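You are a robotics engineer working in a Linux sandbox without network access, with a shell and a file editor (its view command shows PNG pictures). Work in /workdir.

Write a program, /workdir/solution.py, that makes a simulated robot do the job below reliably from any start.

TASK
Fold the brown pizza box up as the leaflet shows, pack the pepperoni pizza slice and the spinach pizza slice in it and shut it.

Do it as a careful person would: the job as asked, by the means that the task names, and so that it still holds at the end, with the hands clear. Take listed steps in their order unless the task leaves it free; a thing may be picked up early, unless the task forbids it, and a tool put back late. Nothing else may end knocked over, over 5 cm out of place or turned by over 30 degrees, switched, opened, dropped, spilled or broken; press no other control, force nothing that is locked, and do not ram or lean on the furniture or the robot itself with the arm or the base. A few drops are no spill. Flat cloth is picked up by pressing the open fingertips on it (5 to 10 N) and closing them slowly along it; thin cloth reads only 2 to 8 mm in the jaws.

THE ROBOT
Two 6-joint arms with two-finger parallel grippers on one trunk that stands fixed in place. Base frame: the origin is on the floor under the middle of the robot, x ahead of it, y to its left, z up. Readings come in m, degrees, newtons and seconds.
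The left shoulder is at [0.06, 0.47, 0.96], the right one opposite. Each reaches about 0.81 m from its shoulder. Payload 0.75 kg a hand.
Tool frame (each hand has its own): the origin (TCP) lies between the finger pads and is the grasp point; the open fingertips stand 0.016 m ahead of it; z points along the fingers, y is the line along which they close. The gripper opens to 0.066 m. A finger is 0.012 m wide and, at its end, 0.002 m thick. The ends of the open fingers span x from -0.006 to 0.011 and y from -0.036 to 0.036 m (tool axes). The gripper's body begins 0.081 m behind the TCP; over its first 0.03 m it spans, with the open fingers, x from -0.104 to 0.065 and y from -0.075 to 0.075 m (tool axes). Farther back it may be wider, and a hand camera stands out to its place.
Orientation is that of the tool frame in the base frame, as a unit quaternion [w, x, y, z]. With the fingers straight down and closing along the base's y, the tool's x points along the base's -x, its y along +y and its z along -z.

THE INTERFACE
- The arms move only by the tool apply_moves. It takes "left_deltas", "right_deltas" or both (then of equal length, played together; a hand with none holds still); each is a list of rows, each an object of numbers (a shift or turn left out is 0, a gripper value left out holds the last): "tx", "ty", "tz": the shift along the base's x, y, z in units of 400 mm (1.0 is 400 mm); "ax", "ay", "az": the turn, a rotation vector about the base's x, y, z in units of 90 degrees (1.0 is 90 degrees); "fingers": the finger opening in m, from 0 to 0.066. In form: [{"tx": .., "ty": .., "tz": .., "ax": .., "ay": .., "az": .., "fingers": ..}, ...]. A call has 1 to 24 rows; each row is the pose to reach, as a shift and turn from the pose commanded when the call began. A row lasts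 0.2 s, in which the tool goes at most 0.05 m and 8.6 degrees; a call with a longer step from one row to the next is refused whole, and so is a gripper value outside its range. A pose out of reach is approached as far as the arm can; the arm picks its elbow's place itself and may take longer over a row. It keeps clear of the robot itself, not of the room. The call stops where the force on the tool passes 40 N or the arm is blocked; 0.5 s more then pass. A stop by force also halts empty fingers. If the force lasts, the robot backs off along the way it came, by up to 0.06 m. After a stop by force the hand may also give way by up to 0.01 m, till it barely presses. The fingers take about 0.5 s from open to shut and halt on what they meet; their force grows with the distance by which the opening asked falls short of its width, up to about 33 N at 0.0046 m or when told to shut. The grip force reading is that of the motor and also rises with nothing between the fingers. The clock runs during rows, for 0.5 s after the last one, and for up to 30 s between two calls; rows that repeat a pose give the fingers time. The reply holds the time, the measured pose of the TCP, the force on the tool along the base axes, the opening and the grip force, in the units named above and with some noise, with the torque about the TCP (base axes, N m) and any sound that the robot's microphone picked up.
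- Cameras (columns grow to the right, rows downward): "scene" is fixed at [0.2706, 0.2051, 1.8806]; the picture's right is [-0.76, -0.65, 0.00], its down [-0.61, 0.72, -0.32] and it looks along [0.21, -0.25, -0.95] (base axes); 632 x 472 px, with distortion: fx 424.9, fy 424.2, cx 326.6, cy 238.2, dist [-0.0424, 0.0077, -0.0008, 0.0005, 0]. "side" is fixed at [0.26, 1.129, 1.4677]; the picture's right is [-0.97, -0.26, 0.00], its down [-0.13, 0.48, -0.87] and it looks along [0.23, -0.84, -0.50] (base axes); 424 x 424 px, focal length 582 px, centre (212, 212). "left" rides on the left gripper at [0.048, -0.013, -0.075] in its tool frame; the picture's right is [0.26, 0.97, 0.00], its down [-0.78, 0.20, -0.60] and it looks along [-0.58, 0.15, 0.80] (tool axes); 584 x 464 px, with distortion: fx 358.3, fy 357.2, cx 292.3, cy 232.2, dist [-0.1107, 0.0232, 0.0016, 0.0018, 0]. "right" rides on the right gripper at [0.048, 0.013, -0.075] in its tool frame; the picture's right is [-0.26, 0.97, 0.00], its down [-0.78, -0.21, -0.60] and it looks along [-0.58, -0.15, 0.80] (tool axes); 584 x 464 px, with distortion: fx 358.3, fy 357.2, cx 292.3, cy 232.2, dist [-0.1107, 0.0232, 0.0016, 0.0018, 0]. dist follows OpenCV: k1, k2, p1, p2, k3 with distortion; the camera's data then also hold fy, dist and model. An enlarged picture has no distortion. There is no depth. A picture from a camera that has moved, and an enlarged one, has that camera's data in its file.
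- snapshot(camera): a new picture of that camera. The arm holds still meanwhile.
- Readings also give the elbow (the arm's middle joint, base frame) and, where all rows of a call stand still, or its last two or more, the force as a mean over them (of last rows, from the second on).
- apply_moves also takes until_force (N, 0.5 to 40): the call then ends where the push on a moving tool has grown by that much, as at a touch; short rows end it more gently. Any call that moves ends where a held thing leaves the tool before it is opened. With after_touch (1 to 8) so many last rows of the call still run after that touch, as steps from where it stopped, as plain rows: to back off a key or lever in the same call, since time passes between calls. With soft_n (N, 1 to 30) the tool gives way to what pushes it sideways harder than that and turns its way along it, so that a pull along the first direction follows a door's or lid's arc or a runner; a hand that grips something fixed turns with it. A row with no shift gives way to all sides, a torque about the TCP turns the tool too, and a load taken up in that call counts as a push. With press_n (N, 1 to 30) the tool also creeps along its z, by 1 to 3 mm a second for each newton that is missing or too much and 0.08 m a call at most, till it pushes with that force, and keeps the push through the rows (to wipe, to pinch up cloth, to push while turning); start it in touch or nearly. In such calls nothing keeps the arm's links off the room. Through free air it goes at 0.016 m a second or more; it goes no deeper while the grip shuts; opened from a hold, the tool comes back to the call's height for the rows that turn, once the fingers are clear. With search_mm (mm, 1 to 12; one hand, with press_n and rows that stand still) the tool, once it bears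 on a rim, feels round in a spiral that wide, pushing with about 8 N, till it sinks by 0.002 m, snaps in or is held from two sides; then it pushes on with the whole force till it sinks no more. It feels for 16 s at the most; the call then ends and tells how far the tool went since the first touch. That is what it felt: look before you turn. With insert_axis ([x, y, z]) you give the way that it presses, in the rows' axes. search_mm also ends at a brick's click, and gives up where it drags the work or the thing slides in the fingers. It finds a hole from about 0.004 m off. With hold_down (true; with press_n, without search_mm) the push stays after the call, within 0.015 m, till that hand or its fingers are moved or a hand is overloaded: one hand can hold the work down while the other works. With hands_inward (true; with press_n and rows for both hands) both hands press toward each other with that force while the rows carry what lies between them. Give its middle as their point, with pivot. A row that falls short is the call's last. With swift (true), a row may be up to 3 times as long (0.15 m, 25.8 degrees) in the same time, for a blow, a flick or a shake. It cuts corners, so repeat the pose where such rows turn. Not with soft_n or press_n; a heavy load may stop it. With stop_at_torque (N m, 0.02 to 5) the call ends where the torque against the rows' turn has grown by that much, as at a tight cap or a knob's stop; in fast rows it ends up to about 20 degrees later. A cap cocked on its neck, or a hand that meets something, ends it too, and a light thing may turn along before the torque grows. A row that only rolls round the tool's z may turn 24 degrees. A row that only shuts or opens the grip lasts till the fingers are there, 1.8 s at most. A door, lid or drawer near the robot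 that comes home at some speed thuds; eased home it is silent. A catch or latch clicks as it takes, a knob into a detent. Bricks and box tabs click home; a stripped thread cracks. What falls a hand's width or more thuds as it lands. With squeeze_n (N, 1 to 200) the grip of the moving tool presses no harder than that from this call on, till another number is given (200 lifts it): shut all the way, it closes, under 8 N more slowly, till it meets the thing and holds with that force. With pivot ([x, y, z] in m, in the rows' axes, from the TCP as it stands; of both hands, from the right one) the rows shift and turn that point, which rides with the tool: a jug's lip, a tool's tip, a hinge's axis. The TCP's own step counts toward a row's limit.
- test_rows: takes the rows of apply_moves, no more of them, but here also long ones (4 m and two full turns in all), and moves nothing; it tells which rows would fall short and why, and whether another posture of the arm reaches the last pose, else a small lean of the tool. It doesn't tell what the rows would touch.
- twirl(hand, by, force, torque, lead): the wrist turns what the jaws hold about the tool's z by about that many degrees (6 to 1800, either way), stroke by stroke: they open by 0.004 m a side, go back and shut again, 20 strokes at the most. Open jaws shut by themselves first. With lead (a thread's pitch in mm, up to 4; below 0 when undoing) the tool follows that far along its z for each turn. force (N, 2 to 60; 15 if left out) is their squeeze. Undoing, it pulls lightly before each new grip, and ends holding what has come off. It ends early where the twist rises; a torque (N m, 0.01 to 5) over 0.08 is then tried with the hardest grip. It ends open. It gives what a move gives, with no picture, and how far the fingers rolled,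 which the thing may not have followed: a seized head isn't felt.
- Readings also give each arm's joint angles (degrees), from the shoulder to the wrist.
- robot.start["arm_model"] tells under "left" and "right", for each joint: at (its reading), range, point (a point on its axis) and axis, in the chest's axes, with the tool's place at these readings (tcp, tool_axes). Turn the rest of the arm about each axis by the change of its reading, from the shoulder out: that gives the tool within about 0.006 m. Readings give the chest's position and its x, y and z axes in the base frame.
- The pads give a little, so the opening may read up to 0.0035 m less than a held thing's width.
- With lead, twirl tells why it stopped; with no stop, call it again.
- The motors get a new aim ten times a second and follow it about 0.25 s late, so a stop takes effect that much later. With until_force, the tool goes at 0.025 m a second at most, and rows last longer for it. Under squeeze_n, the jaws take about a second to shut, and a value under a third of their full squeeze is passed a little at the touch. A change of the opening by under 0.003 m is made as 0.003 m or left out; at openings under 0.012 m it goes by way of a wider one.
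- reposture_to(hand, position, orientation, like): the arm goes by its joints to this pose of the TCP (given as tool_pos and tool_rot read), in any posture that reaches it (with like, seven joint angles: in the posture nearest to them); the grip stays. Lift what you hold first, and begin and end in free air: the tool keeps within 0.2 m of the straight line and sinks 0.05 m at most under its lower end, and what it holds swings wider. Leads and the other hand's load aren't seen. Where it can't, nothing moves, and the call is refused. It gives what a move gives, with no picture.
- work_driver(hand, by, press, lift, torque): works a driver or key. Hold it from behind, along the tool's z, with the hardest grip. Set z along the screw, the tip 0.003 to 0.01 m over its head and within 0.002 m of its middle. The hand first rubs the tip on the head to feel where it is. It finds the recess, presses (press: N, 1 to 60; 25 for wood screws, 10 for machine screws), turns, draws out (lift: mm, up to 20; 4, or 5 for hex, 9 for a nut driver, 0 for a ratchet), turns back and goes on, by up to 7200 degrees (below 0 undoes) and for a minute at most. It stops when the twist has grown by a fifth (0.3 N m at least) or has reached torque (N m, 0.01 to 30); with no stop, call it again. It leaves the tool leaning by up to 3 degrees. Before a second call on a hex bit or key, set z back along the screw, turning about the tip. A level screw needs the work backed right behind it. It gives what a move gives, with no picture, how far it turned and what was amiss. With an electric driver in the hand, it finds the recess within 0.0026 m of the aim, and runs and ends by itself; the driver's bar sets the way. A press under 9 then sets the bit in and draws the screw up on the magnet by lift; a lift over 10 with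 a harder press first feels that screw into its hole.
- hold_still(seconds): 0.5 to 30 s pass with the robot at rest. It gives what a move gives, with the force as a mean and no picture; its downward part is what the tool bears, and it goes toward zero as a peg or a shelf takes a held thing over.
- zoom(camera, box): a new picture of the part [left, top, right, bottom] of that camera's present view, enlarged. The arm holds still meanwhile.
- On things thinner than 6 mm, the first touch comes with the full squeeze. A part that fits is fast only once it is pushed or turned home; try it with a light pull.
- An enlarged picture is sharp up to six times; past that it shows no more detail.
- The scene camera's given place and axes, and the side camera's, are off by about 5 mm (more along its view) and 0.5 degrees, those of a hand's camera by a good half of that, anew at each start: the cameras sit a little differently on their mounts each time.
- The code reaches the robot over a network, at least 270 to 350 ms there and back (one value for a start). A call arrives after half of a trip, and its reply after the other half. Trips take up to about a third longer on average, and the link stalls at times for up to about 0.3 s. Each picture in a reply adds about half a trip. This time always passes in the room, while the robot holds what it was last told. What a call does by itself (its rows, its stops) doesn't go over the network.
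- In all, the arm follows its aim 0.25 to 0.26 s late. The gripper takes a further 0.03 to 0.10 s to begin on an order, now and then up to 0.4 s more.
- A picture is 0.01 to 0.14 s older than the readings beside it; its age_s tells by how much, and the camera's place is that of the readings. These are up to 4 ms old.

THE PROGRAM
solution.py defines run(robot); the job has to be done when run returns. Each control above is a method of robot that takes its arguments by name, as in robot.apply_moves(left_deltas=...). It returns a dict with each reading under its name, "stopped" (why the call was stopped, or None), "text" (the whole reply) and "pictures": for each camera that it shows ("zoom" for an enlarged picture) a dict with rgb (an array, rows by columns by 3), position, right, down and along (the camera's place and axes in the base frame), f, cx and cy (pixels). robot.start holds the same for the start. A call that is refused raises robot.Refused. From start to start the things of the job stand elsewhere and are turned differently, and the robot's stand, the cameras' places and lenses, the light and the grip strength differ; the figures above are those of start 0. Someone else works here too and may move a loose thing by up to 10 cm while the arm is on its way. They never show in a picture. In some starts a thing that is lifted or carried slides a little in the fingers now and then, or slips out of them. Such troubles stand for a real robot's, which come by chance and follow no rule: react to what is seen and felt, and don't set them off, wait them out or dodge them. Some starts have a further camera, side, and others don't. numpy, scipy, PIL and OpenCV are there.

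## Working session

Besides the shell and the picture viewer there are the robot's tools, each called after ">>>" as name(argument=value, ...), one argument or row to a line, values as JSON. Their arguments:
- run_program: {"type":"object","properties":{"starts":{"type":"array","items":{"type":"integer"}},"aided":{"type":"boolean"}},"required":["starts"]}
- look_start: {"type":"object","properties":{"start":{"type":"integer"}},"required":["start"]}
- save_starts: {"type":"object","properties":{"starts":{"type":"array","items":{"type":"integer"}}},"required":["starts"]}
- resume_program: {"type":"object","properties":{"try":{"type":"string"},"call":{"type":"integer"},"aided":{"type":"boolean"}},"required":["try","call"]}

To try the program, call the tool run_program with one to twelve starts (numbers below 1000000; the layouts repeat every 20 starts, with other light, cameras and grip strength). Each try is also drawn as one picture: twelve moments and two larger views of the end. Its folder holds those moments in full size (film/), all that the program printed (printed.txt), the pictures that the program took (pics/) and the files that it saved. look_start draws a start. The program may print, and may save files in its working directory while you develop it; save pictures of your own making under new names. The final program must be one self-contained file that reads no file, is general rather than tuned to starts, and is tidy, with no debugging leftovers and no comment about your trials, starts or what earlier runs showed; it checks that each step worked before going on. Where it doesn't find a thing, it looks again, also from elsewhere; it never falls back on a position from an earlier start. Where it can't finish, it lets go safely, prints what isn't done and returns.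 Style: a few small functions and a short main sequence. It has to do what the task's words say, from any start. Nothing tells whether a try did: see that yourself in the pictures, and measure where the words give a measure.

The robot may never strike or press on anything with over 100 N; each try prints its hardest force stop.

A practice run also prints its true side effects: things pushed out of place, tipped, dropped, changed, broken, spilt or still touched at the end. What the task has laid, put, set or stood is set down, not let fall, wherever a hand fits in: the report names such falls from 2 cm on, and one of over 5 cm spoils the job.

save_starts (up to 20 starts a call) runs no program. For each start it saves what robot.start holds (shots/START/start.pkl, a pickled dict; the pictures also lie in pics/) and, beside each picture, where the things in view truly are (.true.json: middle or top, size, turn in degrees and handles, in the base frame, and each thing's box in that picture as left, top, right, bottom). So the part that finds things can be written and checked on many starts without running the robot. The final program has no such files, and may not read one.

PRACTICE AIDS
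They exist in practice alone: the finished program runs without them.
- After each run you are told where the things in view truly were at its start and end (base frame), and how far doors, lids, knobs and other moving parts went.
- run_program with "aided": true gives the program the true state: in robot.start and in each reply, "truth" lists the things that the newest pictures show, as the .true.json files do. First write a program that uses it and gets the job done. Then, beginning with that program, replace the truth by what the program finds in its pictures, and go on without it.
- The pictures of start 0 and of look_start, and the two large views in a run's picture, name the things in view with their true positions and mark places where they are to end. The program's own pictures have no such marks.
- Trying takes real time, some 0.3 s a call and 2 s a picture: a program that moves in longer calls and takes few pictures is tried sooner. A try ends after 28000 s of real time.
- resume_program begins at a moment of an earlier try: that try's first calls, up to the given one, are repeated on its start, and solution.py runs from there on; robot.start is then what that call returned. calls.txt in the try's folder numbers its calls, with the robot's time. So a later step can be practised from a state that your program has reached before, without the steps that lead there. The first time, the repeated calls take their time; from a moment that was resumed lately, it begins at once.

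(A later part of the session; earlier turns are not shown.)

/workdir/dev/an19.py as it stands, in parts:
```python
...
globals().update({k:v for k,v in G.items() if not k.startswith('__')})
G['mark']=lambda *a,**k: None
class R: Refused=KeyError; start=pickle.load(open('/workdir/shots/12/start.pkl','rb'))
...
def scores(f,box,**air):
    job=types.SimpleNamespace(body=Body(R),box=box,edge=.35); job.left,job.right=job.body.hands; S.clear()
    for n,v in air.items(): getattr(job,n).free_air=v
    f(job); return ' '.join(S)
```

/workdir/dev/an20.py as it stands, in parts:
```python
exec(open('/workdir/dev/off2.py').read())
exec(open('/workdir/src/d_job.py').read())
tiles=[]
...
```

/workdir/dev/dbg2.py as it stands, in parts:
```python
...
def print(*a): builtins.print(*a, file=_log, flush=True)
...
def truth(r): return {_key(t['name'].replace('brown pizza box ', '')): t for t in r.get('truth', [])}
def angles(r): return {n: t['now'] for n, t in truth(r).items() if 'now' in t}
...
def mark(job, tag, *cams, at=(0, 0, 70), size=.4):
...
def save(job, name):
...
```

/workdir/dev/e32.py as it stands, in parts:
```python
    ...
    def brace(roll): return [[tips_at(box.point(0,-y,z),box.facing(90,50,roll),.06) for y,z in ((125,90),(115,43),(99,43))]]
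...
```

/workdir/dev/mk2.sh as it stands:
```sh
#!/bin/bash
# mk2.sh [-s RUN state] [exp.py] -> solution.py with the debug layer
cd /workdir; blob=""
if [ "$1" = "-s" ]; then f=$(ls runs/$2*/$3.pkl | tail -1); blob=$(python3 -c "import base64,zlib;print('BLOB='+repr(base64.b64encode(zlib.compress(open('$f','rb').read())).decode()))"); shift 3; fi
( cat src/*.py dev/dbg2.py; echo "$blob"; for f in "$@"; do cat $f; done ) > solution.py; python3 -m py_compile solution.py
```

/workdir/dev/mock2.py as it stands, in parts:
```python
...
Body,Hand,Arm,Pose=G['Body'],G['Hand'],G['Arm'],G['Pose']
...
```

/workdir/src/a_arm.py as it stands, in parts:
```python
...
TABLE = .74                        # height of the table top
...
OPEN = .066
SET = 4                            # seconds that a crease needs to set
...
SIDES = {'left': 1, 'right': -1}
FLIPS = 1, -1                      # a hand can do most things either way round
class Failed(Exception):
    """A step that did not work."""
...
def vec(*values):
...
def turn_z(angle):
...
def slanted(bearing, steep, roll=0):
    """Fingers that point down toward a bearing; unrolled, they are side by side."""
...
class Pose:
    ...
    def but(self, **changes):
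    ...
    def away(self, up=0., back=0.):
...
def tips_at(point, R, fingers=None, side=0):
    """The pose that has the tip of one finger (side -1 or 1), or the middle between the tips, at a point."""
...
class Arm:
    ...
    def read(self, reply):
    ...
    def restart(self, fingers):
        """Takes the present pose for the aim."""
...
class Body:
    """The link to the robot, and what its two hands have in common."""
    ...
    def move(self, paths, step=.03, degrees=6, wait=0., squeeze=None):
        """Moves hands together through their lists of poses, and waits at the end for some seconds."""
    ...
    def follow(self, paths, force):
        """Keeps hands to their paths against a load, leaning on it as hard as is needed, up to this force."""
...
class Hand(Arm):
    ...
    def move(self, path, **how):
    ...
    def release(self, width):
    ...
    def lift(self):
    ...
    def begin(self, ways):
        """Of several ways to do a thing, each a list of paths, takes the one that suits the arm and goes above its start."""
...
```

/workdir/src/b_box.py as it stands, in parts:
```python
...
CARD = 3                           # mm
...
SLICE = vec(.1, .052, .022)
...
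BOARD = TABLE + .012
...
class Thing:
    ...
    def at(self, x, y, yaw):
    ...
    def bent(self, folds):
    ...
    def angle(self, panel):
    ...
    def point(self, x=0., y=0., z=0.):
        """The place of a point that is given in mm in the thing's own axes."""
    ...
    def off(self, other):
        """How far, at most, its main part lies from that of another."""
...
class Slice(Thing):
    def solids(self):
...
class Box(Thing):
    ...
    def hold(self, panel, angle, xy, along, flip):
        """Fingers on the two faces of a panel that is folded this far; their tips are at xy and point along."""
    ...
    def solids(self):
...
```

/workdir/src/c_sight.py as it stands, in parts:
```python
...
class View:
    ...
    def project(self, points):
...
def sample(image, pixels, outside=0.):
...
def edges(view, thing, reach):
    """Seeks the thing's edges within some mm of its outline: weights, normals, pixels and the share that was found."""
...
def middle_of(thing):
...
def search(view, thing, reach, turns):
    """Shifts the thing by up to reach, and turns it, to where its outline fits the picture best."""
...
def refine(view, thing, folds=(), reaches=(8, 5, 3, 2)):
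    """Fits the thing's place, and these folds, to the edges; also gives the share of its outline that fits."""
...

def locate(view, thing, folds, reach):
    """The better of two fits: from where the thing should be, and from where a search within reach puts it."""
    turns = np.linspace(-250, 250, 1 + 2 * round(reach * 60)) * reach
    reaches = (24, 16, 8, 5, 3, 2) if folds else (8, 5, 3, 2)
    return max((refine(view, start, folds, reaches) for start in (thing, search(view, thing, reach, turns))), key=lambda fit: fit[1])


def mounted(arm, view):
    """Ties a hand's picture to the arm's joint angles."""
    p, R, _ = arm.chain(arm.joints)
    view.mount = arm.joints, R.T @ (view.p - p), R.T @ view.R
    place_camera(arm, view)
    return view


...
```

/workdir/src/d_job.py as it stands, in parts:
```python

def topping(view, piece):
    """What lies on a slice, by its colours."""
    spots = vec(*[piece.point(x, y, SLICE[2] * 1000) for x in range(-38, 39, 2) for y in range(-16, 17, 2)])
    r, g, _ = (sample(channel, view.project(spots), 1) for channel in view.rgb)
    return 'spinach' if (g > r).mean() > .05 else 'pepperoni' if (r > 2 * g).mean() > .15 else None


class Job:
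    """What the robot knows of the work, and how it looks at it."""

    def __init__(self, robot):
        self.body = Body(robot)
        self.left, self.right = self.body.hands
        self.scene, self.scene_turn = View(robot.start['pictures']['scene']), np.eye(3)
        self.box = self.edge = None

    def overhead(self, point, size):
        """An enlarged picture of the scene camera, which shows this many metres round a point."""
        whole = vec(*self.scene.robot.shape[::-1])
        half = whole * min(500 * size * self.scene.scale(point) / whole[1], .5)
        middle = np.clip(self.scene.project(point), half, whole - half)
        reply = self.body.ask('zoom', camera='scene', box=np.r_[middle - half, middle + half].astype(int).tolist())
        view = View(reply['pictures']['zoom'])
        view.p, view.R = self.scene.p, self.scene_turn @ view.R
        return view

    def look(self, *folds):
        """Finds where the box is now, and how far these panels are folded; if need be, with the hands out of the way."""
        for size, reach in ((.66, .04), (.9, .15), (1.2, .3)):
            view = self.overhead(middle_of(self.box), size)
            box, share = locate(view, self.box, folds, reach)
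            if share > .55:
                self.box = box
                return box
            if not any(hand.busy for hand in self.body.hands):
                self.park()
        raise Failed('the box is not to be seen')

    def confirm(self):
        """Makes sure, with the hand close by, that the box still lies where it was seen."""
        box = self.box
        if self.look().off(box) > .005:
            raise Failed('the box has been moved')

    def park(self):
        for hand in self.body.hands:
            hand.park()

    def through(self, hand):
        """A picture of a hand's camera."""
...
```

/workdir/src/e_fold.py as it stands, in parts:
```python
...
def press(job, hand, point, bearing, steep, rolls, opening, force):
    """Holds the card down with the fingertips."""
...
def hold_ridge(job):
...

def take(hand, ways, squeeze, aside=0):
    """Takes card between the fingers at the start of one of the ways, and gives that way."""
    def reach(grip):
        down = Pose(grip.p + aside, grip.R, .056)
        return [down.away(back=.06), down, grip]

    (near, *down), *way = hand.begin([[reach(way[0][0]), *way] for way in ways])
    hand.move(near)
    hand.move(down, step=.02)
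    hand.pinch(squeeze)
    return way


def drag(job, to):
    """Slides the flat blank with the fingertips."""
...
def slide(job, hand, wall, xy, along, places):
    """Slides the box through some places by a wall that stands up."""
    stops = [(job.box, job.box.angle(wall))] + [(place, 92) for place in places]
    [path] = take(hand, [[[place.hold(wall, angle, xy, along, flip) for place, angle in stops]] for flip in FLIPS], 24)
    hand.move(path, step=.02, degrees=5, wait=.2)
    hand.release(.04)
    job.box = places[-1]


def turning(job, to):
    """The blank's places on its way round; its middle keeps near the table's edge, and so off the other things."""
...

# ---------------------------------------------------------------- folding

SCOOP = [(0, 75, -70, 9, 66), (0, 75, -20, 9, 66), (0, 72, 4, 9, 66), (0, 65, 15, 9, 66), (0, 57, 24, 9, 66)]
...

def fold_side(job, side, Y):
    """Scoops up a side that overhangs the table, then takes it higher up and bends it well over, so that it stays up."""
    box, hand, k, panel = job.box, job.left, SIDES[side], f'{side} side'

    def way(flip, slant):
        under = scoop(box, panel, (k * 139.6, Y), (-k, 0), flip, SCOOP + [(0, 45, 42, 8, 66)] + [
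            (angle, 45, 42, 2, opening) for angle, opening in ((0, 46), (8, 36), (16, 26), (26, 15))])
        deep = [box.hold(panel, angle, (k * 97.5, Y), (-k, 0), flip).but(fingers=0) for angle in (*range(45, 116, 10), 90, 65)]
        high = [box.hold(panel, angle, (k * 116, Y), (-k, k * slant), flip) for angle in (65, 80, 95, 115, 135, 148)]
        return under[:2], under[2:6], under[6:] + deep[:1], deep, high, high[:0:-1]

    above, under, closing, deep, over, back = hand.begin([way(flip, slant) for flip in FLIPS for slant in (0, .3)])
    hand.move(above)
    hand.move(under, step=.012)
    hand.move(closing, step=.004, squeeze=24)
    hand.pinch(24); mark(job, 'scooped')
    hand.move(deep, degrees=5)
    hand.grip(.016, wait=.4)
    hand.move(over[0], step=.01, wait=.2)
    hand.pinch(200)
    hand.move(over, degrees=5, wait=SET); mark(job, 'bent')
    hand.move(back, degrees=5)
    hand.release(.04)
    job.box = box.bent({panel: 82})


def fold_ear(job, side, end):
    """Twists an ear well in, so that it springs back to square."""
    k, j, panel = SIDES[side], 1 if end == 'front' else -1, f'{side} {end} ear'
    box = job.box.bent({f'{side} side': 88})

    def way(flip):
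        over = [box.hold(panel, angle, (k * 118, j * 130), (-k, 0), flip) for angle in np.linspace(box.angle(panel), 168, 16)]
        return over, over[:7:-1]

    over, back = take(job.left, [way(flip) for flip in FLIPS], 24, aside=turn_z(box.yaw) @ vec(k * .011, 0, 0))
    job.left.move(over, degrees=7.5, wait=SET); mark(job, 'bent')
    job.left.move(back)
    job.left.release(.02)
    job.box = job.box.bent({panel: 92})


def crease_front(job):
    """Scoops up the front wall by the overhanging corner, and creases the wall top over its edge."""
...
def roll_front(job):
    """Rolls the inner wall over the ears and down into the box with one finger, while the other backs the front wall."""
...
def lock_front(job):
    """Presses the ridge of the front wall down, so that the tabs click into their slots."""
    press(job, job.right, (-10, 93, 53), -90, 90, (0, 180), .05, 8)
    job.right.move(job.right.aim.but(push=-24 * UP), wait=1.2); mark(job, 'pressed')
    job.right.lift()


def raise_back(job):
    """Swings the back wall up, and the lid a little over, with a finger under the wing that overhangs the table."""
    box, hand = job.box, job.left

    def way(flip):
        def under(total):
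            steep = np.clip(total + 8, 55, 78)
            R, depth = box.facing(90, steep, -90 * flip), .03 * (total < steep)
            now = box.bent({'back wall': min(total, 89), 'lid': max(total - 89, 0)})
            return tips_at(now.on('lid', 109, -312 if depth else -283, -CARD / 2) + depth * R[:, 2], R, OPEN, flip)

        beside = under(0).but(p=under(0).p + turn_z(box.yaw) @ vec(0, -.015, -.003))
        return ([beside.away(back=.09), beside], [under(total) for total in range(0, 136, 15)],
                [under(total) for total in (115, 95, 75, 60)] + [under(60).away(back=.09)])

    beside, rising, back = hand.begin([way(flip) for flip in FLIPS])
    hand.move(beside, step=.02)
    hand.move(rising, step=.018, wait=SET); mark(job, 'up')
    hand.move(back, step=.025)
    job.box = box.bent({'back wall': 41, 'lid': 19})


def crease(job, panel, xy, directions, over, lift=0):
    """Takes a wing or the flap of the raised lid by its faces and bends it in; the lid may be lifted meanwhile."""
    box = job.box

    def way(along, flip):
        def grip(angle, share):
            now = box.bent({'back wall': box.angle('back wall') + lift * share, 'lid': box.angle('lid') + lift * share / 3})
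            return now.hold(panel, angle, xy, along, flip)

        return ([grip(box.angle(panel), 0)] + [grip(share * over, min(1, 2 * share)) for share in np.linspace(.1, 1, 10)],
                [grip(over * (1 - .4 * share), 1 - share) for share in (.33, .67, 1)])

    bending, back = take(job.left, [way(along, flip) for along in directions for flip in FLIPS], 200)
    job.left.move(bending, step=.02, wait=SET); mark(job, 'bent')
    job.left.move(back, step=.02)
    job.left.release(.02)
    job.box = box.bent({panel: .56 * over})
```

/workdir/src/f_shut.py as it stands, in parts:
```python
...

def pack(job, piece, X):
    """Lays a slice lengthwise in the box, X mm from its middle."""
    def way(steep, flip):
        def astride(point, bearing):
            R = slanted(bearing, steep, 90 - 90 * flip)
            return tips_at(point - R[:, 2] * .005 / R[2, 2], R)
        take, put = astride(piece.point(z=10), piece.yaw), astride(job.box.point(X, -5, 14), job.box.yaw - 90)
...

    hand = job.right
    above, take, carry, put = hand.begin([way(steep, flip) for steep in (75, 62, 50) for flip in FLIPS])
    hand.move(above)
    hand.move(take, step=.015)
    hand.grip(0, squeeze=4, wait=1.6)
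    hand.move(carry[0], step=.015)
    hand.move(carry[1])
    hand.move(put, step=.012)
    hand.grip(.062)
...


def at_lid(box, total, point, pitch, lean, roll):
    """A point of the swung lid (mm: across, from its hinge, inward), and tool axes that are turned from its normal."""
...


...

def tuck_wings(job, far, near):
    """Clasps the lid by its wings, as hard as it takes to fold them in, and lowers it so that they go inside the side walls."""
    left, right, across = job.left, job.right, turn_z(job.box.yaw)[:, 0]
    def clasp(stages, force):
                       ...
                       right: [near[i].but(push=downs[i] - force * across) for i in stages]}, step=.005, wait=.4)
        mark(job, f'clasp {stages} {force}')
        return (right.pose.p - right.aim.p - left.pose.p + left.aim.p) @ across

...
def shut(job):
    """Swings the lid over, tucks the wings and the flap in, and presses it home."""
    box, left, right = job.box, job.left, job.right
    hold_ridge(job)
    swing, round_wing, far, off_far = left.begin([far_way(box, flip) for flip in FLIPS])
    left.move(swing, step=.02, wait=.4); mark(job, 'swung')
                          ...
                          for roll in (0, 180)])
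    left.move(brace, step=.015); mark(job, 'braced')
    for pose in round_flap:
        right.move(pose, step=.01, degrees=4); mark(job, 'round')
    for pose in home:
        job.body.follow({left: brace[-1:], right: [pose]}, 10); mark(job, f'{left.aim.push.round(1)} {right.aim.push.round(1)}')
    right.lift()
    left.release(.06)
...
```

```bash
cd /workdir; python3 - <<'E'
s=open('/workdir/src/c_sight.py').read()
a=s.index('def locate'); b=s.index('def mounted')
s=s[:a]+'''def scan(view, box, panel):
    """The box with one panel folded as far as fits the picture best; where nothing tells, as far as it was."""
    return max((box.bent({panel: angle}) for angle in np.r_[box.angle(panel), 0:96:3.]),
               key=lambda bent: edges(view, bent, 3)[3] - abs(bent.angle(panel) - box.angle(panel)) / 3000)


def locate(view, thing, reach, folds=()):
    """The better of two fits: from where the thing should be, and from where a search within reach puts it."""
    turns = np.linspace(-250, 250, 1 + 2 * round(reach * 60)) * reach
    fits = []
    for start in thing, search(view, thing, reach, turns):
        for panel in folds:
            start = scan(view, refine(view, start, reaches=(6, 4))[0], panel)
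        fits.append(refine(view, start, folds))
    return max(fits, key=lambda fit: fit[1])


'''+s[b:]
open('/workdir/src/c_sight.py','w').write(s)

s=open('/workdir/src/d_job.py').read()
a=s.index('def topping'); b=s.index('class Job')
s=s[:a]+s[b:]
a=s.index('    def look('); b=s.index('    def park(')
s=s[:a]+'''    def look(self, *folds):
        """Finds where the box is now, and how far these panels are folded; if need be, with the hands out of the way."""
        for size, reach in ((.66, .04), (.9, .15), (1.2, .3)):
            box, share = locate(self.overhead(middle_of(self.box), size), self.box, reach, folds); seen(self, 'look', box, share, folds)
            if share > .55:
                self.box = box
                return box
            self.park()
        raise Failed('the box is not to be seen')

    def confirm(self):
        """Makes sure, with a hand close by, that the box still lies where it was seen."""
        box, share = refine(self.overhead(middle_of(self.box), .66), self.box); seen(self, 'confirm', box, share, ())
        if share < .4 or box.off(self.box) > .007:
            raise Failed('the box has been moved')

'''+s[b:]
open('/workdir/src/d_job.py','w').write(s)

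s=open('/workdir/src/e_fold.py').read()
s=s.replace('''    hand.move(above)
    hand.move([down, down.but''','''    hand.move(above)
    job.confirm()
    hand.move([down, down.but''')
s=s.replace('def take(hand, ways','def take(job, hand, ways').replace('take(hand, [','take(job, hand, [').replace('take(job.left,','take(job, job.left,')
s=s.replace('''    hand.move(near)
''','''    hand.move(near)
    job.confirm()
''')
s=s.replace('''    hand.move(above)
    hand.move(down, step=.008)''','''    hand.move(above)
    job.confirm()
    hand.move(down, step=.008)''')
s=s.replace('''    hand.move(above)
    hand.move(under, step=.012)
    hand.move(closing''','''    hand.move(above)
    job.confirm()
    hand.move(under, step=.012)
    hand.move(closing''')
s=s.replace('''# ---------------------------------------------------------------- folding
''','''def bring(job, x, y, yaw, slack=.012):
    """Slides the box to a place, x from the table's edge, by a wall if one is up yet."""
    for _ in range(4):
        box = job.look()
        to = box.at(job.edge + x, y, yaw)
        if abs(box.x - to.x) < slack and abs(box.y - y) < .015 and abs(box.yaw - yaw) < 5:
            return
        if box.angle('front wall') > 80:
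            slide(job, job.right, 'front wall', (0, 126), (0, -1), [to])
        elif box.angle('left side') > 60:
            slide(job, job.left, 'left side', (108, -20), (-1, 0), [to])
        elif box.angle('right side') > 60:
            slide(job, job.left, 'right side', (-108, -50), (1, 0), list(turning(job, to)) if abs(box.yaw - yaw) > 45 else [to])
        else:
            drag(job, to)
    raise Failed('the box does not slide to its place')


# ---------------------------------------------------------------- folding
''')
s=s.replace('''def fold_side(job, side, Y):
    """Scoops up a side that overhangs the table, then takes it higher up and bends it well over, so that it stays up."""
    box, hand, k, panel = job.box, job.left, SIDES[side], f'{side} side'
''','''def fold_side(job, side):
    """Scoops up a side that overhangs the table, then takes it higher up and bends it well over, so that it stays up."""
    place, Y = ((.088, .236, 0), -40) if side == 'right' else ((.088, .19, -182), -10)
    bring(job, *place, slack=.006)
    box, hand, k, panel = job.box, job.left, SIDES[side], f'{side} side'
''')
s=s.replace('''    job.box = box.bent({panel: 82})
''','''    job.box = box.bent({panel: 82})
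    if job.look(panel).angle(panel) < 65:
        raise Failed(f'the {panel} does not stay up')
''')
s=s.replace('''    k, j, panel = SIDES[side], 1 if end == 'front' else -1, f'{side} {end} ear'
''','''    k, j, panel = SIDES[side], 1 if end == 'front' else -1, f'{side} {end} ear'
    bring(job, .04, .22, -180, slack=.02)
    press(job, job.right, (-70 if side == 'left' else 15, 185, CARD), -90, 50, (90, -90), 0., 5)
''')
s=s.replace('''    job.box = job.box.bent({panel: 92})
''','''    job.right.lift()
    job.box = job.box.bent({panel: 92})
''')
s=s.replace('''def raise_back(job):''','''def fold_front(job):
    bring(job, .05, .08, -188)
    press(job, job.left, (0, -55, CARD), 90, 72, [180], .045, 9)
    crease_front(job)
    roll_front(job)
    job.left.lift()
    job.look()
    lock_front(job)


def raise_back(job):''')
s=s.replace('''    box, hand = job.box, job.left

    def way(flip):
        def under(total):''','''    box, hand = job.look(), job.left
    hold_ridge(job)

    def way(flip):
        def under(total):''')
s=s.replace('''    job.box = box.bent({'back wall': 41, 'lid': 19})
''','''    job.box = box.bent({'back wall': 41, 'lid': 19})
    job.left.free_air, job.right.free_air = TABLE + .26, TABLE + .19
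''')
s=s.replace('''    box = job.box

    def way(along, flip):''','''    box = job.look('back wall', 'lid')

    def way(along, flip):''')
s+='''

def crease_lid(job):
    for side, k in SIDES.items():
        crease(job, f'{side} wing', (k * 107, -286), [(-k * .25, 1), (-k * .45, 1)], 115)
    crease(job, 'flap', (35, -339), [(0, 1), (-.5, 1), (-1, 1)], 120, lift=25)
    job.right.lift()
    job.box = job.box.bent({'back wall': 28, 'lid': 18})
    job.left.park()
    job.look('back wall', 'lid')
'''
open('/workdir/src/e_fold.py','w').write(s)

s=open('/workdir/src/f_shut.py').read()
a=s.index('def pack('); b=s.index('def at_lid')
s=s[:a]+'''def topping(view, piece):
    """What lies on a slice, by its colours beside that of the cheese."""
    spots = vec(*[piece.point(x, y, SLICE[2] * 1000) for x in range(-38, 39, 2) for y in range(-16, 17, 2)])
    r, g, _ = (sample(channel, view.project(spots), 1) for channel in view.rgb)
    hue = np.log(g / r) - np.median(np.log(g / r)[r + g >= np.percentile(r + g, 75)])
    return 'spinach' if (hue > .12).mean() > .1 else 'pepperoni' if (hue < -.35).mean() > .15 else None


def find_slice(job, kind):
    """Seeks a slice, first to the right of the box and then all over the table."""
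    for y, reach in ((-.15, .3), (-.15, .3), (0, .55)):
        view = job.overhead(vec(job.edge + .2, y, TABLE), 2 * reach)
        for _ in range(4):
            piece = search(view, Slice(job.edge + .2, y, 0, BOARD), reach, range(-90, 90, 5))
            piece, share = refine(view, piece, reaches=(4, 3, 2)); seen(job, topping(view, piece), piece, share, ())
            if share > .5 and topping(view, piece) == kind:
                round_it = vec(*[piece.point(x, y) for x in range(-50, 51, 10) for y in (-34, 34)])
                on_table = np.median(sample(view.green, view.project(round_it))) > .25
                return refine(view, replace(piece, z=TABLE))[0] if on_table else piece
            cv2.fillConvexPoly(view.robot, view.project(piece.solids()[0]).astype('i4'), 1)
        job.park()
    raise Failed(f'the {kind} slice is not to be seen')


def pack(job, kind, X):
    """Lays a slice lengthwise in the box, X mm from its middle."""
    def astride(point, bearing, steep, flip):
        R = slanted(bearing, steep, 90 - 90 * flip)
        return tips_at(point - R[:, 2] * .005 / R[2, 2], R)

    def way(*how):
        take, put = astride(piece.point(z=10), piece.yaw, *how), astride(job.box.point(X, -5, 14), job.box.yaw - 90, *how)
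        return [take.away(.06).but(fingers=OPEN)], [take], [take.away(.06), put.away(.07)], [put]

    bring(job, .068, .037, -160)
    job.park()
    hand, piece = job.right, find_slice(job, kind)
    above, [take], carry, put = hand.begin([way(steep, flip) for steep in (75, 62, 50) for flip in FLIPS])
    hand.move(above, wait=.2)
    near, share = locate(job.through(hand), piece, .03); seen(job, 'hand', near, share, ())
    if share < .4 or near.off(piece) > .02:
        raise Failed(f'the {kind} slice has been moved')
    Q = turn_z(near.yaw - piece.yaw)
    take = Pose(near.point() + Q @ (take.p - piece.point()), Q @ take.R)
    hand.move([take.away(.03), take], step=.015)
    hand.grip(0, squeeze=4, wait=1.6); mark(job, 'gripped')
    hand.move(take.away(.06), step=.015)
    hand.move(carry[1])
    hand.move(put, step=.012); mark(job, 'put')
    hand.grip(.062)
    hand.lift()


'''+s[b:]
s=s.replace('''    box, left, right = job.box, job.left, job.right
    hold_ridge(job)
''','''    box, left, right = job.look('back wall', 'lid'), job.left, job.right
    hold_ridge(job)
''')
s=s.replace("        mark(job, f'clasp {stages} {force}')\n","")
s=s.replace("    tuck_wings(job, far, near)\n","    tuck_wings(job, far, near); mark(job, f'clasped {left.aim.push.round(1)}')\n")
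s=s.replace('''    for pose in round_flap:
        right.move(pose, step=.01, degrees=4); mark(job, 'round')
    for pose in home:
        job.body.follow({left: brace[-1:], right: [pose]}, 10); mark(job, f'{left.aim.push.round(1)} {right.aim.push.round(1)}')
''','''    right.move(round_flap, step=.01, degrees=4); mark(job, 'round')
    job.body.follow({left: brace[-1:] * len(home), right: home}, 10); mark(job, 'home')
''').replace("; mark(job, 'braced')","")
open('/workdir/src/f_shut.py','w').write(s)
E
cat > src/g_main.py <<'E'


# ---------------------------------------------------------------- the job

def let_go(job):
    """Eases both hands off whatever they touch, and takes them out of the way."""
    for hand in job.body.hands:
        hand.restart(hand.width)
        if hand.aim.p[2] < TABLE + .25:
            hand.release(max(.03, min(hand.width + .01, OPEN)))
    job.park()


def attempt(job, step, *details):
    """Tries a step up to three times; after a miss the hands let go and the step looks anew."""
    for tries_left in (2, 1, 0):
        try:
            return step(job, *details)
        except Failed as failure:
            print(f'{step.__name__}: {failure}')
            let_go(job)
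            if not tries_left:
                raise


STEPS = [(fold_side, 'right'), (fold_side, 'left'),
         *[(fold_ear, side, end) for side in SIDES for end in ('front', 'back')],
         (fold_front,), (raise_back,), (crease_lid,),
         (pack, 'pepperoni', 35), (pack, 'spinach', -35), (shut,)]
E
cat >> dev/dbg2.py <<'E'
_looks = []
def seen(job, tag, thing, share, folds):
    r = _last['reply']; t = truth(r); s = ''
    if isinstance(thing, Box): b = t.get('brown pizza box'); s = b and f"d={(vec(thing.x, thing.y) - b['centre'][:2]).round(4) * 1000} {(thing.yaw - b['yaw']) % 360 - 180:.1f}"
    else:
        c = [v for n, v in t.items() if 'slice' in n]
        if c: b = min(c, key=lambda v: np.hypot(v['centre'][0] - thing.x, v['centre'][1] - thing.y)); s = f"d={(vec(thing.x, thing.y) - b['centre'][:2]).round(4) * 1000} {(thing.yaw - b['yaw']) % 180 - 90:.1f}"
    f = angles(r); fs = ' '.join(f"{p}={thing.angle(p):.0f}/{f.get(p, np.nan):.0f}" for p in folds)
    print(f'[{_n[0]}]   {tag} ({thing.x:.3f},{thing.y:.3f},{thing.yaw:.0f}) {share:.2f} {s} {fs}')
    pic = dict(list(r['pictures'].values())[0]); pic['rgb'] = cv2.imencode('.png', np.ascontiguousarray(pic['rgb']))[1]
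    _looks.append(dict(n=_n[0], tag=tag, pic=pic, p=job.scene.p, Q=job.scene_turn, before=job.box.__dict__, after=thing.__dict__, share=share, folds=folds, truth=t))
def go(job, first=0, last=99, stop=True):
    try:
        if first == 0: survey(job); print('edge', job.edge)
        for i, (step, *details) in enumerate(STEPS):
            if first <= i <= last:
                save(job, f's{i}'); print('==', i, step.__name__, *details)
                step(job, *details) if stop else attempt(job, step, *details)
        job.park(); mark(job, 'end', 'scene')
    except Failed as e:
        print('FAILED', e); mark(job, 'failed', 'scene')
    finally:
        pickle.dump(_looks, open('looks.pkl', 'wb'))
E
cat > dev/full.py <<'E'
def run(robot): go(Job(robot))
E
cat > dev/mockeyes.py <<'E'
Job,Box,Slice=G['Job'],G['Box'],G['Slice']; T={t['name']:t for t in R.start['truth']}
def survey(job):
    b=T['brown pizza box']; job.box=Box(*b['centre'][:2],b['yaw']%360-180); job.edge=.35; job.park()
    if 'cal' in sys.argv:
        for h in job.body.hands:
            for p in G['vantages'](job,h,10): h.begin([[[p]]]); print(p.p)
            h.park()
def fs(job,kind): t=T[kind+' pizza slice']; return Slice(*t['centre'][:2],t['yaw']%180-90,G['BOARD'])
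G.update(survey=survey,find_slice=fs,locate=lambda v,t,*a:(t,1),seen=lambda *a:0)
Job.look=lambda s,*f:s.box; Job.confirm=lambda s:0
Job.through=lambda s,h: G['mounted'](G['Arm'](h.name,R.start),G['View'](R.start['pictures'][h.name]))
E
dev/mk2.sh dev/full.py; python3 dev/mock2.py v cal
```

```text
posture park park left [1.9] [-38. -15. 112.  -0.  83. -38.]
posture park park right [2.0] [-38. -15. 112.  -0.  83. -38.]
posture survey go left [1.9] [ 23.  15. 102.   0.  54.  -1.]
[0.462 0.297 0.905]
posture survey go left [1.9] [ 28.  -9. 143.  46.  -4.  55.]
[0.395 0.301 0.925]
posture survey go left [1.8] [ 45.  18.  90. 151. -65.  -6.]
[0.452 0.202 0.955]
posture survey go left [1.8] [ 46.  -2. 133.  25.  25. -40.]
[0.282 0.184 0.864]
posture survey go left [1.9] [  6.  26.  87.  10.  69. -98.]
[0.511 0.389 0.857]
posture survey go left [1.9] [  42.   24.   96.  -49.   55. -110.]
[0.501 0.235 0.913]
posture survey go left [1.9] [ 16.  35.  68. -12.  97. -53.]
[0.499 0.383 0.921]
posture survey go left [1.9] [34. 31. 68.  3. 90. 13.]
[0.447 0.198 0.943]
posture survey go left [2.0] [33. 40. 50.  0. 91. 35.]
[0.506 0.175 0.957]
posture survey go left [1.8] [  6. -17. 148.  71.  37. -15.]
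[0.337 0.329 0.931]
posture park survey left [1.9] [-38. -15. 112.  -0.  83. -38.]
posture survey go right [1.8] [ 38.  55.  37.  19.  71. -95.]
[ 0.525 -0.03   0.847]
posture survey go right [1.8] [  32.   39.   72. -146.  -36.  -11.]
[ 0.562 -0.082  0.899]
posture survey go right [1.8] [ 61.  37.  79.  12.  20. 121.]
[0.356 0.093 0.875]
posture survey go right [1.8] [  43.   38.   65.    0.   62. -118.]
[ 0.481 -0.074  0.904]
posture survey go right [1.9] [ 50.  61.  37.  52.  63. -25.]
[0.38  0.127 0.852]
posture survey go right [1.9] [ 42.  21.  93.  15.  49. -51.]
[ 0.402 -0.109  0.906]
posture survey go right [1.9] [ 49.  58.  27.  -0.  95. -37.]
[ 0.449 -0.033  0.874]
posture survey go right [1.9] [ 76.  50.  45. -10.  44.  91.]
[0.251 0.201 0.931]
posture survey go right [1.9] [ 60.  38.  60. -23.  77. -61.]
[ 0.401 -0.033  0.935]
posture survey go right [2.0] [ 62.  54.  27. -19. 100. -41.]
[ 0.385 -0.001  0.948]
posture park survey right [1.9] [-38. -15. 112.  -0.  83. -38.]
edge 0.35
== 0 fold_side right
posture drag bring left [1.9, 1.8, 1.9, 1.8] [ 28.  22.  94.   6.  56. -34.]
posture fold_side go left [0.6, -inf, -inf, -inf] [ 56.   5. 120. -17.  48. -24.]
== 1 fold_side left
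posture take slide left [-inf, 1.9] [ 49.  12. 109.  -7.  54. 143.]
posture fold_side go left [0.5, 0.4, -inf, -inf] [ 54.   4. 122. -16.  47. -27.]
== 2 fold_ear left front
posture take slide left [2.0, 1.9] [ 46.   8. 114.  -7.  52. -42.]
posture press fold_ear right [1.8, 1.7] [43. 45. 61. 38. 51. 24.]
posture take fold_ear left [2.0, -inf] [ 60.  22.  94.  -2.  64. -29.]
== 3 fold_ear left back
posture press fold_ear right [2.0, 1.9] [43. 45. 61. 38. 51. 24.]
posture take fold_ear left [-inf, 1.9] [ 29. -10. 136.  -1.  52. 120.]
== 4 fold_ear right front
posture press fold_ear right [2.0, 1.8] [49. 33. 83. 42. 39. 22.]
posture take fold_ear left [1.8, -inf] [ 41.  57.  30.   1.  94. 131.]
NEAR HAND left [0.466 0.094 0.785] 28
NEAR HAND left [0.463 0.096 0.785] 25
== 5 fold_ear right back
posture press fold_ear right [2.0, 1.9] [49. 33. 83. 42. 39. 22.]
posture take fold_ear left [-inf, 1.9] [ 15.  25.  87.   1.  69. -75.]
== 6 fold_front
posture take slide left [1.9, 1.9] [ 49.  -0. 125.  -8.  50. -36.]
NEAR HAND left [0.313 0.112 0.774] 13
posture press fold_front left [1.9] [ 37.  24.  92.  19.  57. 110.]
posture crease_front fold_front right [0.5, -inf] [ 51.  16. 104.  10.  48.  53.]
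posture roll_front fold_front right [1.6, 1.9] [ 42.  20. 101.  24.  42.  35.]
posture press lock_front right [1.9, 1.9] [ 54.  50.  43.  -0.  87. -28.]
NEAR HAND right [ 0.397 -0.013  0.851] -4
== 7 raise_back
posture press hold_ridge right [1.9] [ 47.  31.  84.  25.  43. 130.]
posture raise_back go left [1.4, 0.1] [-15.   5. 127.  35.  68. -42.]
== 8 crease_lid
posture take crease left [0.9, 2.0, -inf, 1.5] [  8. -24. 132.  34.  61. -10.]
posture take crease left [-inf, 1.6, -inf, -inf] [  8.  52.  25.  33. 116.   7.]
posture take crease left [-inf, -inf, -inf, -inf, -inf, 0.2] [ 12. -33. 147.  49.  24. -22.]
posture park crease_lid left [1.8] [-38. -15. 112.  -0.  83. -38.]
== 9 pack pepperoni 35
posture take slide right [1.9, 1.7] [54. 47. 41.  0. 92. 62.]
posture park park right [1.9] [-38. -15. 112.  -0.  83. -38.]
posture pack go right [1.9, -inf, 1.8, -inf, 0.2, 0.2] [23. 23. 84. -4. 58. 15.]
== 10 pack spinach -35
posture park park right [1.9] [-38. -15. 112.  -0.  83. -38.]
posture pack go right [-inf, -inf, -inf, -inf, -inf, -inf] [-38. -15. 112.  -0.  83. -38.]
FAILED the right hand has no way to [ 0.67 -0.26  0.83]
mock ok [261, 1488] 19 s
```

```bash
cd /workdir; python3 - <<'E'
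s=open('/workdir/src/f_shut.py').read()
s=s.replace('''def pack(job, kind, X):
    """Lays a slice lengthwise in the box, X mm from its middle."""''','''def pack(job, kind, Y):
    """Lays a slice across the box, Y mm from its middle."""''').replace("astride(job.box.point(X, -5, 14), job.box.yaw - 90, *how)","astride(job.box.point(0, Y, 14), job.box.yaw + 180, *how)")
open('/workdir/src/f_shut.py','w').write(s)
s=open('/workdir/src/e_fold.py').read()
s=s.replace('''    stops = [(job.box, job.box.angle(wall))]''','''    job.park(but=hand)
    stops = [(job.box, job.box.angle(wall))]''')
s=s.replace('''    job.left.lift()
    job.look()
    lock_front''','''    job.left.lift()
    job.left.park()
    job.look()
    lock_front''')
open('/workdir/src/e_fold.py','w').write(s)
s=open('/workdir/src/d_job.py').read()
s=s.replace('''    def park(self):
        for hand in self.body.hands:
            hand.park()
''','''    def park(self, but=None):
        for hand in self.body.hands:
            if hand is not but:
                hand.park()
''')
open('/workdir/src/d_job.py','w').write(s)
E
sed -i "s/(pack, 'pepperoni', 35), (pack, 'spinach', -35)/(pack, 'pepperoni', -43), (pack, 'spinach', 27)/" src/g_main.py
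python3 - <<'E'
s=open('/workdir/dev/an19.py').read()
s=s.replace("job=types.SimpleNamespace(body=Body(R),box=box,edge=.35);","job=types.SimpleNamespace(body=Body(R),box=box,edge=.35,confirm=lambda:0,park=lambda but=0:0,through=lambda h:0); job.look=lambda *a:job.box;")
s=s.replace("G['mark']=lambda *a,**k: None","G['mark']=G['seen']=G['bring']=lambda *a,**k: None; G['locate']=lambda v,t,*a:(t,1)")
open('/workdir/dev/an19.py','w').write(s)
E
cat > /tmp/s.py <<'E'
exec(open('/workdir/dev/an19.py').read())
F={'left side':89,'right side':89,'front wall':90,'wall top':87,'inner wall':93}
def f(job): raise_back(job); crease_lid(job)
for yaw in (-188,-175,-160):
  for x in (.40,.42):
    for y in (.0,.04,.08):
        print(x,y,yaw,scores(f,Box(x,y,yaw,TABLE,F)))
E
python3 /tmp/s.py
```

```text
0.4 0.0 -188 r1.8 l1.3 l1.9 l-inf l-inf l1.9
0.4 0.04 -188 r1.8 l1.4 l1.9 l-inf l0.4 l1.8
0.4 0.08 -188 r1.8 l1.4 l2.0 l1.6 l0.2 l1.9
0.42 0.0 -188 r1.8 l1.4 l1.9 l-inf l0.4 l1.9
0.42 0.04 -188 r1.8 l1.5 l1.9 l-inf l0.2 l1.8
0.42 0.08 -188 r1.8 l1.5 l2.0 l-inf l0.3 l1.9
0.4 0.0 -175 r1.8 l0.9 l1.9 l1.9 l-0.1 l1.8
0.4 0.04 -175 r1.8 l0.9 l1.9 l1.9 l0.0 l1.9
0.4 0.08 -175 r1.8 l1.0 l1.9 l1.9 l0.2 l1.9
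0.42 0.0 -175 r1.8 l1.0 l1.9 l1.9 l0.2 l1.8
0.42 0.04 -175 r1.8 l1.0 l1.9 l1.9 l0.3 l1.8
0.42 0.08 -175 r1.8 l1.0 l1.9 l1.9 l0.5 l1.9
0.4 0.0 -160 r1.8 l-inf l1.9 l1.9 l-inf l1.9
0.4 0.04 -160 r1.8 l-inf l1.8 l1.8 l-inf l1.9
0.4 0.08 -160 r1.8 l-inf l1.8 l1.8 l-inf l1.9
0.42 0.0 -160 r1.8 l-inf l1.9 l1.8 l-inf l1.9
0.42 0.04 -160 r1.8 l-inf l1.8 l1.8 l-inf l1.9
0.42 0.08 -160 r1.8 l-inf l1.8 l1.8 l-inf l1.9
```

```bash
cd /workdir; cat > /tmp/s.py <<'E'
exec(open('/workdir/dev/an19.py').read())
F={'left side':89,'right side':89,'front wall':90,'wall top':87,'inner wall':93,'back wall':41,'lid':19}
import sys
for place in eval(sys.argv[1]):
  for lift in (0,25,40):
    for X in (35,-35):
        print(place,lift,X,[ (s,scores(lambda job: crease(job,'flap',(X,-339),[(-s,1)],120,lift),Box(*place,TABLE,F),left=1.0)) for s in (-2,-1,0,.5,1,1.5,2.5)])
E
python3 /tmp/s.py "[(.418,.037,-160),(.41,.07,-180)]" > /tmp/o1 & python3 /tmp/s.py "[(.47,.05,-170),(.47,.1,-190)]" > /tmp/o2; wait; cat /tmp/o1 /tmp/o2 | sed "s/'l//g; s/'//g"
```

```text
(0.418, 0.037, -160) 0 35 [(-2, -inf), (-1, -inf), (0, -inf), (0.5, -inf), (1, 0.7), (1.5, 1.9), (2.5, 1.9)]
(0.418, 0.037, -160) 0 -35 [(-2, -inf), (-1, -inf), (0, -inf), (0.5, -inf), (1, 1.5), (1.5, 1.9), (2.5, 1.9)]
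(0.418, 0.037, -160) 25 35 [(-2, -inf), (-1, -inf), (0, -inf), (0.5, -inf), (1, -inf), (1.5, -0.2), (2.5, -0.0)]
(0.418, 0.037, -160) 25 -35 [(-2, -inf), (-1, -inf), (0, -inf), (0.5, -inf), (1, -inf), (1.5, 0.8), (2.5, -0.0)]
(0.418, 0.037, -160) 40 35 [(-2, -inf), (-1, -inf), (0, -inf), (0.5, -inf), (1, -inf), (1.5, -inf), (2.5, -0.1)]
(0.418, 0.037, -160) 40 -35 [(-2, -inf), (-1, -inf), (0, -inf), (0.5, -inf), (1, -inf), (1.5, -inf), (2.5, -0.0)]
(0.41, 0.07, -180) 0 35 [(-2, -inf), (-1, -inf), (0, -inf), (0.5, 1.2), (1, 0.2), (1.5, 0.9), (2.5, 1.3)]
(0.41, 0.07, -180) 0 -35 [(-2, -inf), (-1, -inf), (0, -inf), (0.5, 1.4), (1, 0.3), (1.5, 0.8), (2.5, 1.5)]
(0.41, 0.07, -180) 25 35 [(-2, -inf), (-1, -inf), (0, -inf), (0.5, -inf), (1, 0.2), (1.5, 0.9), (2.5, 1.3)]
(0.41, 0.07, -180) 25 -35 [(-2, -inf), (-1, -inf), (0, -inf), (0.5, -inf), (1, 0.2), (1.5, 0.7), (2.5, 1.2)]
(0.41, 0.07, -180) 40 35 [(-2, -inf), (-1, -inf), (0, -inf), (0.5, -inf), (1, 0.2), (1.5, -inf), (2.5, -inf)]
(0.41, 0.07, -180) 40 -35 [(-2, -inf), (-1, -inf), (0, -inf), (0.5, -inf), (1, -inf), (1.5, -inf), (2.5, -inf)]
(0.47, 0.05, -170) 0 35 [(-2, -inf), (-1, -inf), (0, -inf), (0.5, 0.7), (1, 1.3), (1.5, 1.7), (2.5, 1.9)]
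(0.47, 0.05, -170) 0 -35 [(-2, -inf), (-1, -inf), (0, -inf), (0.5, 1.2), (1, 0.9), (1.5, 1.4), (2.5, 1.9)]
(0.47, 0.05, -170) 25 35 [(-2, -inf), (-1, -inf), (0, -inf), (0.5, -inf), (1, 0.5), (1.5, 0.5), (2.5, 0.5)]
(0.47, 0.05, -170) 25 -35 [(-2, -inf), (-1, -inf), (0, -inf), (0.5, -inf), (1, 0.8), (1.5, 0.2), (2.5, 0.3)]
(0.47, 0.05, -170) 40 35 [(-2, -inf), (-1, -inf), (0, -inf), (0.5, -inf), (1, -inf), (1.5, -inf), (2.5, -inf)]
(0.47, 0.05, -170) 40 -35 [(-2, -inf), (-1, -inf), (0, -inf), (0.5, -inf), (1, -inf), (1.5, -inf), (2.5, -inf)]
(0.47, 0.1, -190) 0 35 [(-2, -inf), (-1, -inf), (0, 1.2), (0.5, 1.9), (1, 0.5), (1.5, 0.5), (2.5, 1.8)]
(0.47, 0.1, -190) 0 -35 [(-2, -inf), (-1, -inf), (0, 1.1), (0.5, 1.9), (1, 0.7), (1.5, 0.3), (2.5, 1.7)]
(0.47, 0.1, -190) 25 35 [(-2, -inf), (-1, -inf), (0, -inf), (0.5, 0.6), (1, 0.4), (1.5, 0.3), (2.5, 1.4)]
(0.47, 0.1, -190) 25 -35 [(-2, -inf), (-1, -inf), (0, -inf), (0.5, 1.4), (1, 0.6), (1.5, 0.2), (2.5, 1.3)]
(0.47, 0.1, -190) 40 35 [(-2, -inf), (-1, -inf), (0, -inf), (0.5, -inf), (1, 0.3), (1.5, -0.2), (2.5, 0.4)]
(0.47, 0.1, -190) 40 -35 [(-2, -inf), (-1, -inf), (0, -inf), (0.5, -inf), (1, 0.5), (1.5, -0.1), (2.5, 0.1)]
```

```bash
cd /workdir; cat > /tmp/s.py <<'E'
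exec(open('/workdir/dev/an19.py').read())
F={'left side':89,'right side':89,'front wall':90,'wall top':87,'inner wall':93}
import sys
def f(job):
    raise_back(job)
    for side, k in SIDES.items(): crease(job, f'{side} wing', (k * 107, -286), [(-k * .25, 1), (-k * .45, 1)], 115)
    for s in (.3,.5,.7): job.box=job.box.bent({'flap':0}); crease(job,'flap',(0,-339),[(-s,1)],120)
for x in eval(sys.argv[1]):
  for y in (.05,.08,.11):
    for yaw in (-173,-179,-185): print(x,y,yaw,scores(f,Box(x,y,yaw,TABLE,F)))
E
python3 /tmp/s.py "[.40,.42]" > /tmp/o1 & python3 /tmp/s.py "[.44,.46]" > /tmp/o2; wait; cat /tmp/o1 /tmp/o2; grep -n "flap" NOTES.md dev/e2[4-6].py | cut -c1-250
```

```text
0.4 0.05 -173 r1.8 l0.9 l1.9 l1.9 l-0.0 l1.2 l2.0
0.4 0.05 -179 r1.8 l1.1 l1.9 l1.9 l0.8 l1.3 l0.8
0.4 0.05 -185 r1.8 l1.3 l1.9 l1.9 l1.6 l1.5 l0.9
0.4 0.08 -173 r1.8 l0.9 l1.9 l1.9 l0.6 l1.2 l1.0
0.4 0.08 -179 r1.8 l1.1 l1.9 l1.9 l1.3 l1.4 l0.8
0.4 0.08 -185 r1.8 l1.3 l1.9 l1.9 l1.9 l1.6 l1.1
0.4 0.11 -173 r1.8 l1.0 l1.9 l1.9 l1.2 l1.3 l0.8
0.4 0.11 -179 r1.8 l1.2 l1.9 l1.9 l1.9 l1.5 l1.0
0.4 0.11 -185 r1.8 l1.4 l2.0 l1.9 l1.9 l1.7 l1.2
0.42 0.05 -173 r1.8 l0.9 l1.9 l1.9 l0.0 l1.3 l1.5
0.42 0.05 -179 r1.8 l1.1 l1.9 l1.9 l0.8 l1.3 l0.8
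0.42 0.05 -185 r1.8 l1.3 l1.9 l-inf l1.8 l1.6 l1.0
0.42 0.08 -173 r1.8 l1.0 l1.9 l1.9 l0.6 l1.2 l0.8
0.42 0.08 -179 r1.8 l1.2 l1.9 l1.9 l1.4 l1.4 l0.8
0.42 0.08 -185 r1.8 l1.4 l1.9 l1.5 l1.9 l1.7 l1.1
0.42 0.11 -173 r1.8 l1.0 l1.9 l1.9 l1.2 l1.3 l0.8
0.42 0.11 -179 r1.8 l1.2 l1.9 l1.9 l1.9 l1.6 l1.0
0.42 0.11 -185 r1.8 l1.4 l2.0 l1.6 l1.9 l1.8 l1.2
0.44 0.05 -173 r1.8 l1.0 l1.9 l1.9 l0.0 l1.3 l1.2
0.44 0.05 -179 r1.8 l1.2 l1.9 l1.9 l0.9 l1.4 l0.8
0.44 0.05 -185 r1.8 l1.4 l1.9 l-inf l1.9 l1.7 l1.1
0.44 0.08 -173 r1.8 l1.0 l1.9 l1.9 l0.6 l1.3 l0.8
0.44 0.08 -179 r1.8 l1.2 l1.9 l1.9 l1.5 l1.5 l0.9
0.44 0.08 -185 r1.8 l1.5 l2.0 l-inf l2.0 l1.8 l1.2
0.44 0.11 -173 r1.8 l1.1 l1.9 l1.9 l1.2 l1.4 l0.8
0.44 0.11 -179 r1.8 l1.3 l1.9 l1.9 l1.9 l1.6 l1.0
0.44 0.11 -185 r1.8 l1.5 l2.0 l-inf l2.0 l1.9 l1.3
0.46 0.05 -173 r1.8 l1.0 l1.9 l1.9 l0.1 l1.3 l1.0
0.46 0.05 -179 r1.8 l1.3 l1.9 l-inf l1.1 l1.4 l0.9
0.46 0.05 -185 r1.8 l1.5 l2.0 l-inf l2.0 l1.7 l1.2
0.46 0.08 -173 r1.8 l1.1 l1.9 l1.9 l0.7 l1.3 l0.8
0.46 0.08 -179 r1.8 l1.3 l1.9 l1.2 l1.5 l1.5 l1.0
0.46 0.08 -185 r1.8 l1.6 l2.0 l-inf l2.0 l1.8 l1.2
0.46 0.11 -173 r1.8 l1.1 l1.9 l1.9 l1.2 l1.4 l0.8
0.46 0.11 -179 r1.8 l1.4 l1.9 l1.4 l1.9 l1.7 l1.1
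0.46 0.11 -185 r1.8 l1.6 l2.0 l-inf l2.0 l1.9 l1.3
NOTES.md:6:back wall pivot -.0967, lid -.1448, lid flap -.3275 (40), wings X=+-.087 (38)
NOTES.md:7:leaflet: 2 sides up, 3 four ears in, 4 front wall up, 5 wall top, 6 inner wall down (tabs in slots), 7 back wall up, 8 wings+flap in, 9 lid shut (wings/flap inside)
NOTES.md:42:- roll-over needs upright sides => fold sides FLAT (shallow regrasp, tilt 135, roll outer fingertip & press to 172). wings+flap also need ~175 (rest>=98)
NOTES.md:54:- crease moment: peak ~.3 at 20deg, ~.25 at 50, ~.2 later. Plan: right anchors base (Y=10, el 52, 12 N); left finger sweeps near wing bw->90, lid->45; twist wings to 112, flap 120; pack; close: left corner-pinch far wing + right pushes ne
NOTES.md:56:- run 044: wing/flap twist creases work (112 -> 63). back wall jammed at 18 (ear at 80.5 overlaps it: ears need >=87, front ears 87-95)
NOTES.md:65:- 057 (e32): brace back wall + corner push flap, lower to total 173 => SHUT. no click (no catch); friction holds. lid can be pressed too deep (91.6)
dev/e24.py:32:    crease(b,box,'left','lid flap',(35,-339),[(-s,1) for s in (0,.5,1)],120,({'back wall':25,'lid':8},)); look(b,box)
dev/e25.py:33:    crease(b,box,'left','lid flap',(35,-339),[(-s,1) for s in (0,.5,1)],120,({'back wall':25,'lid':8},)); look(b,box)
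```

```bash
cd /workdir; python3 - <<'E'
s=open('/workdir/src/e_fold.py').read()
a=s.index('def crease(job'); b=s.index('def crease_lid')
s=s[:a]+'''def crease(job, panel, xy, directions, over):
    """Takes a wing or the flap of the raised lid by its faces and bends it in."""
    box = job.look('back wall', 'lid')

    def way(along, flip):
        bending = [box.hold(panel, angle, xy, along, flip) for angle in np.linspace(box.angle(panel), over, 11)]
        return bending, bending[:5:-1]

    bending, back = take(job, job.left, [way(along, flip) for along in directions for flip in FLIPS], 200)
    job.left.move(bending, step=.02, wait=SET); mark(job, 'bent')
    job.left.move(back, step=.02)
    job.left.release(.02)
    job.box = box.bent({panel: .56 * over})


'''+s[b:]
s=s.replace("crease(job, 'flap', (35, -339), [(0, 1), (-.5, 1), (-1, 1)], 120, lift=25)","crease(job, 'flap', (10, -339), [(-.3, 1), (-.5, 1), (-.7, 1)], 120)")
s=s.replace("    job.box = job.box.bent({'back wall': 28, 'lid': 18})\n","")
s=s.replace('''    box, hand = job.look(), job.left
    hold_ridge(job)
''','''    bring(job, .05, .09, -180)
    hold_ridge(job)
    box, hand = job.box, job.left
''').replace("abs(box.yaw - yaw) < 5:","abs(box.yaw - yaw) < 4:")
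open('/workdir/src/e_fold.py','w').write(s)
E
dev/mk2.sh dev/full.py; python3 dev/mock2.py | grep -v ==; for s in 1 10 17; do S=$s python3 dev/mock2.py | grep -v == | grep -v -e fold_side -e crease_front; done
```

```text
edge 0.35
posture fold_side go left [0.6, -inf, -inf, -inf] [ 56.   5. 120. -17.  48. -24.]
posture fold_side go left [0.5, 0.4, -inf, -inf] [ 54.   4. 122. -16.  47. -27.]
NEAR HAND left [0.466 0.094 0.785] 28
NEAR HAND left [0.463 0.096 0.785] 25
posture crease_front fold_front right [0.5, -inf] [ 51.  16. 104.  10.  48.  53.]
mock ok [297, 1832] 11 s
edge 0.35
NEAR HAND left [0.466 0.094 0.785] 28
NEAR HAND left [0.463 0.096 0.785] 25
mock ok [297, 1834] 12 s
edge 0.35
NEAR HAND left [0.466 0.094 0.785] 28
NEAR HAND left [0.463 0.096 0.785] 25
mock ok [297, 1834] 11 s
edge 0.35
NEAR HAND left [0.466 0.094 0.785] 28
NEAR HAND left [0.463 0.096 0.785] 25
mock ok [297, 1837] 11 s
```

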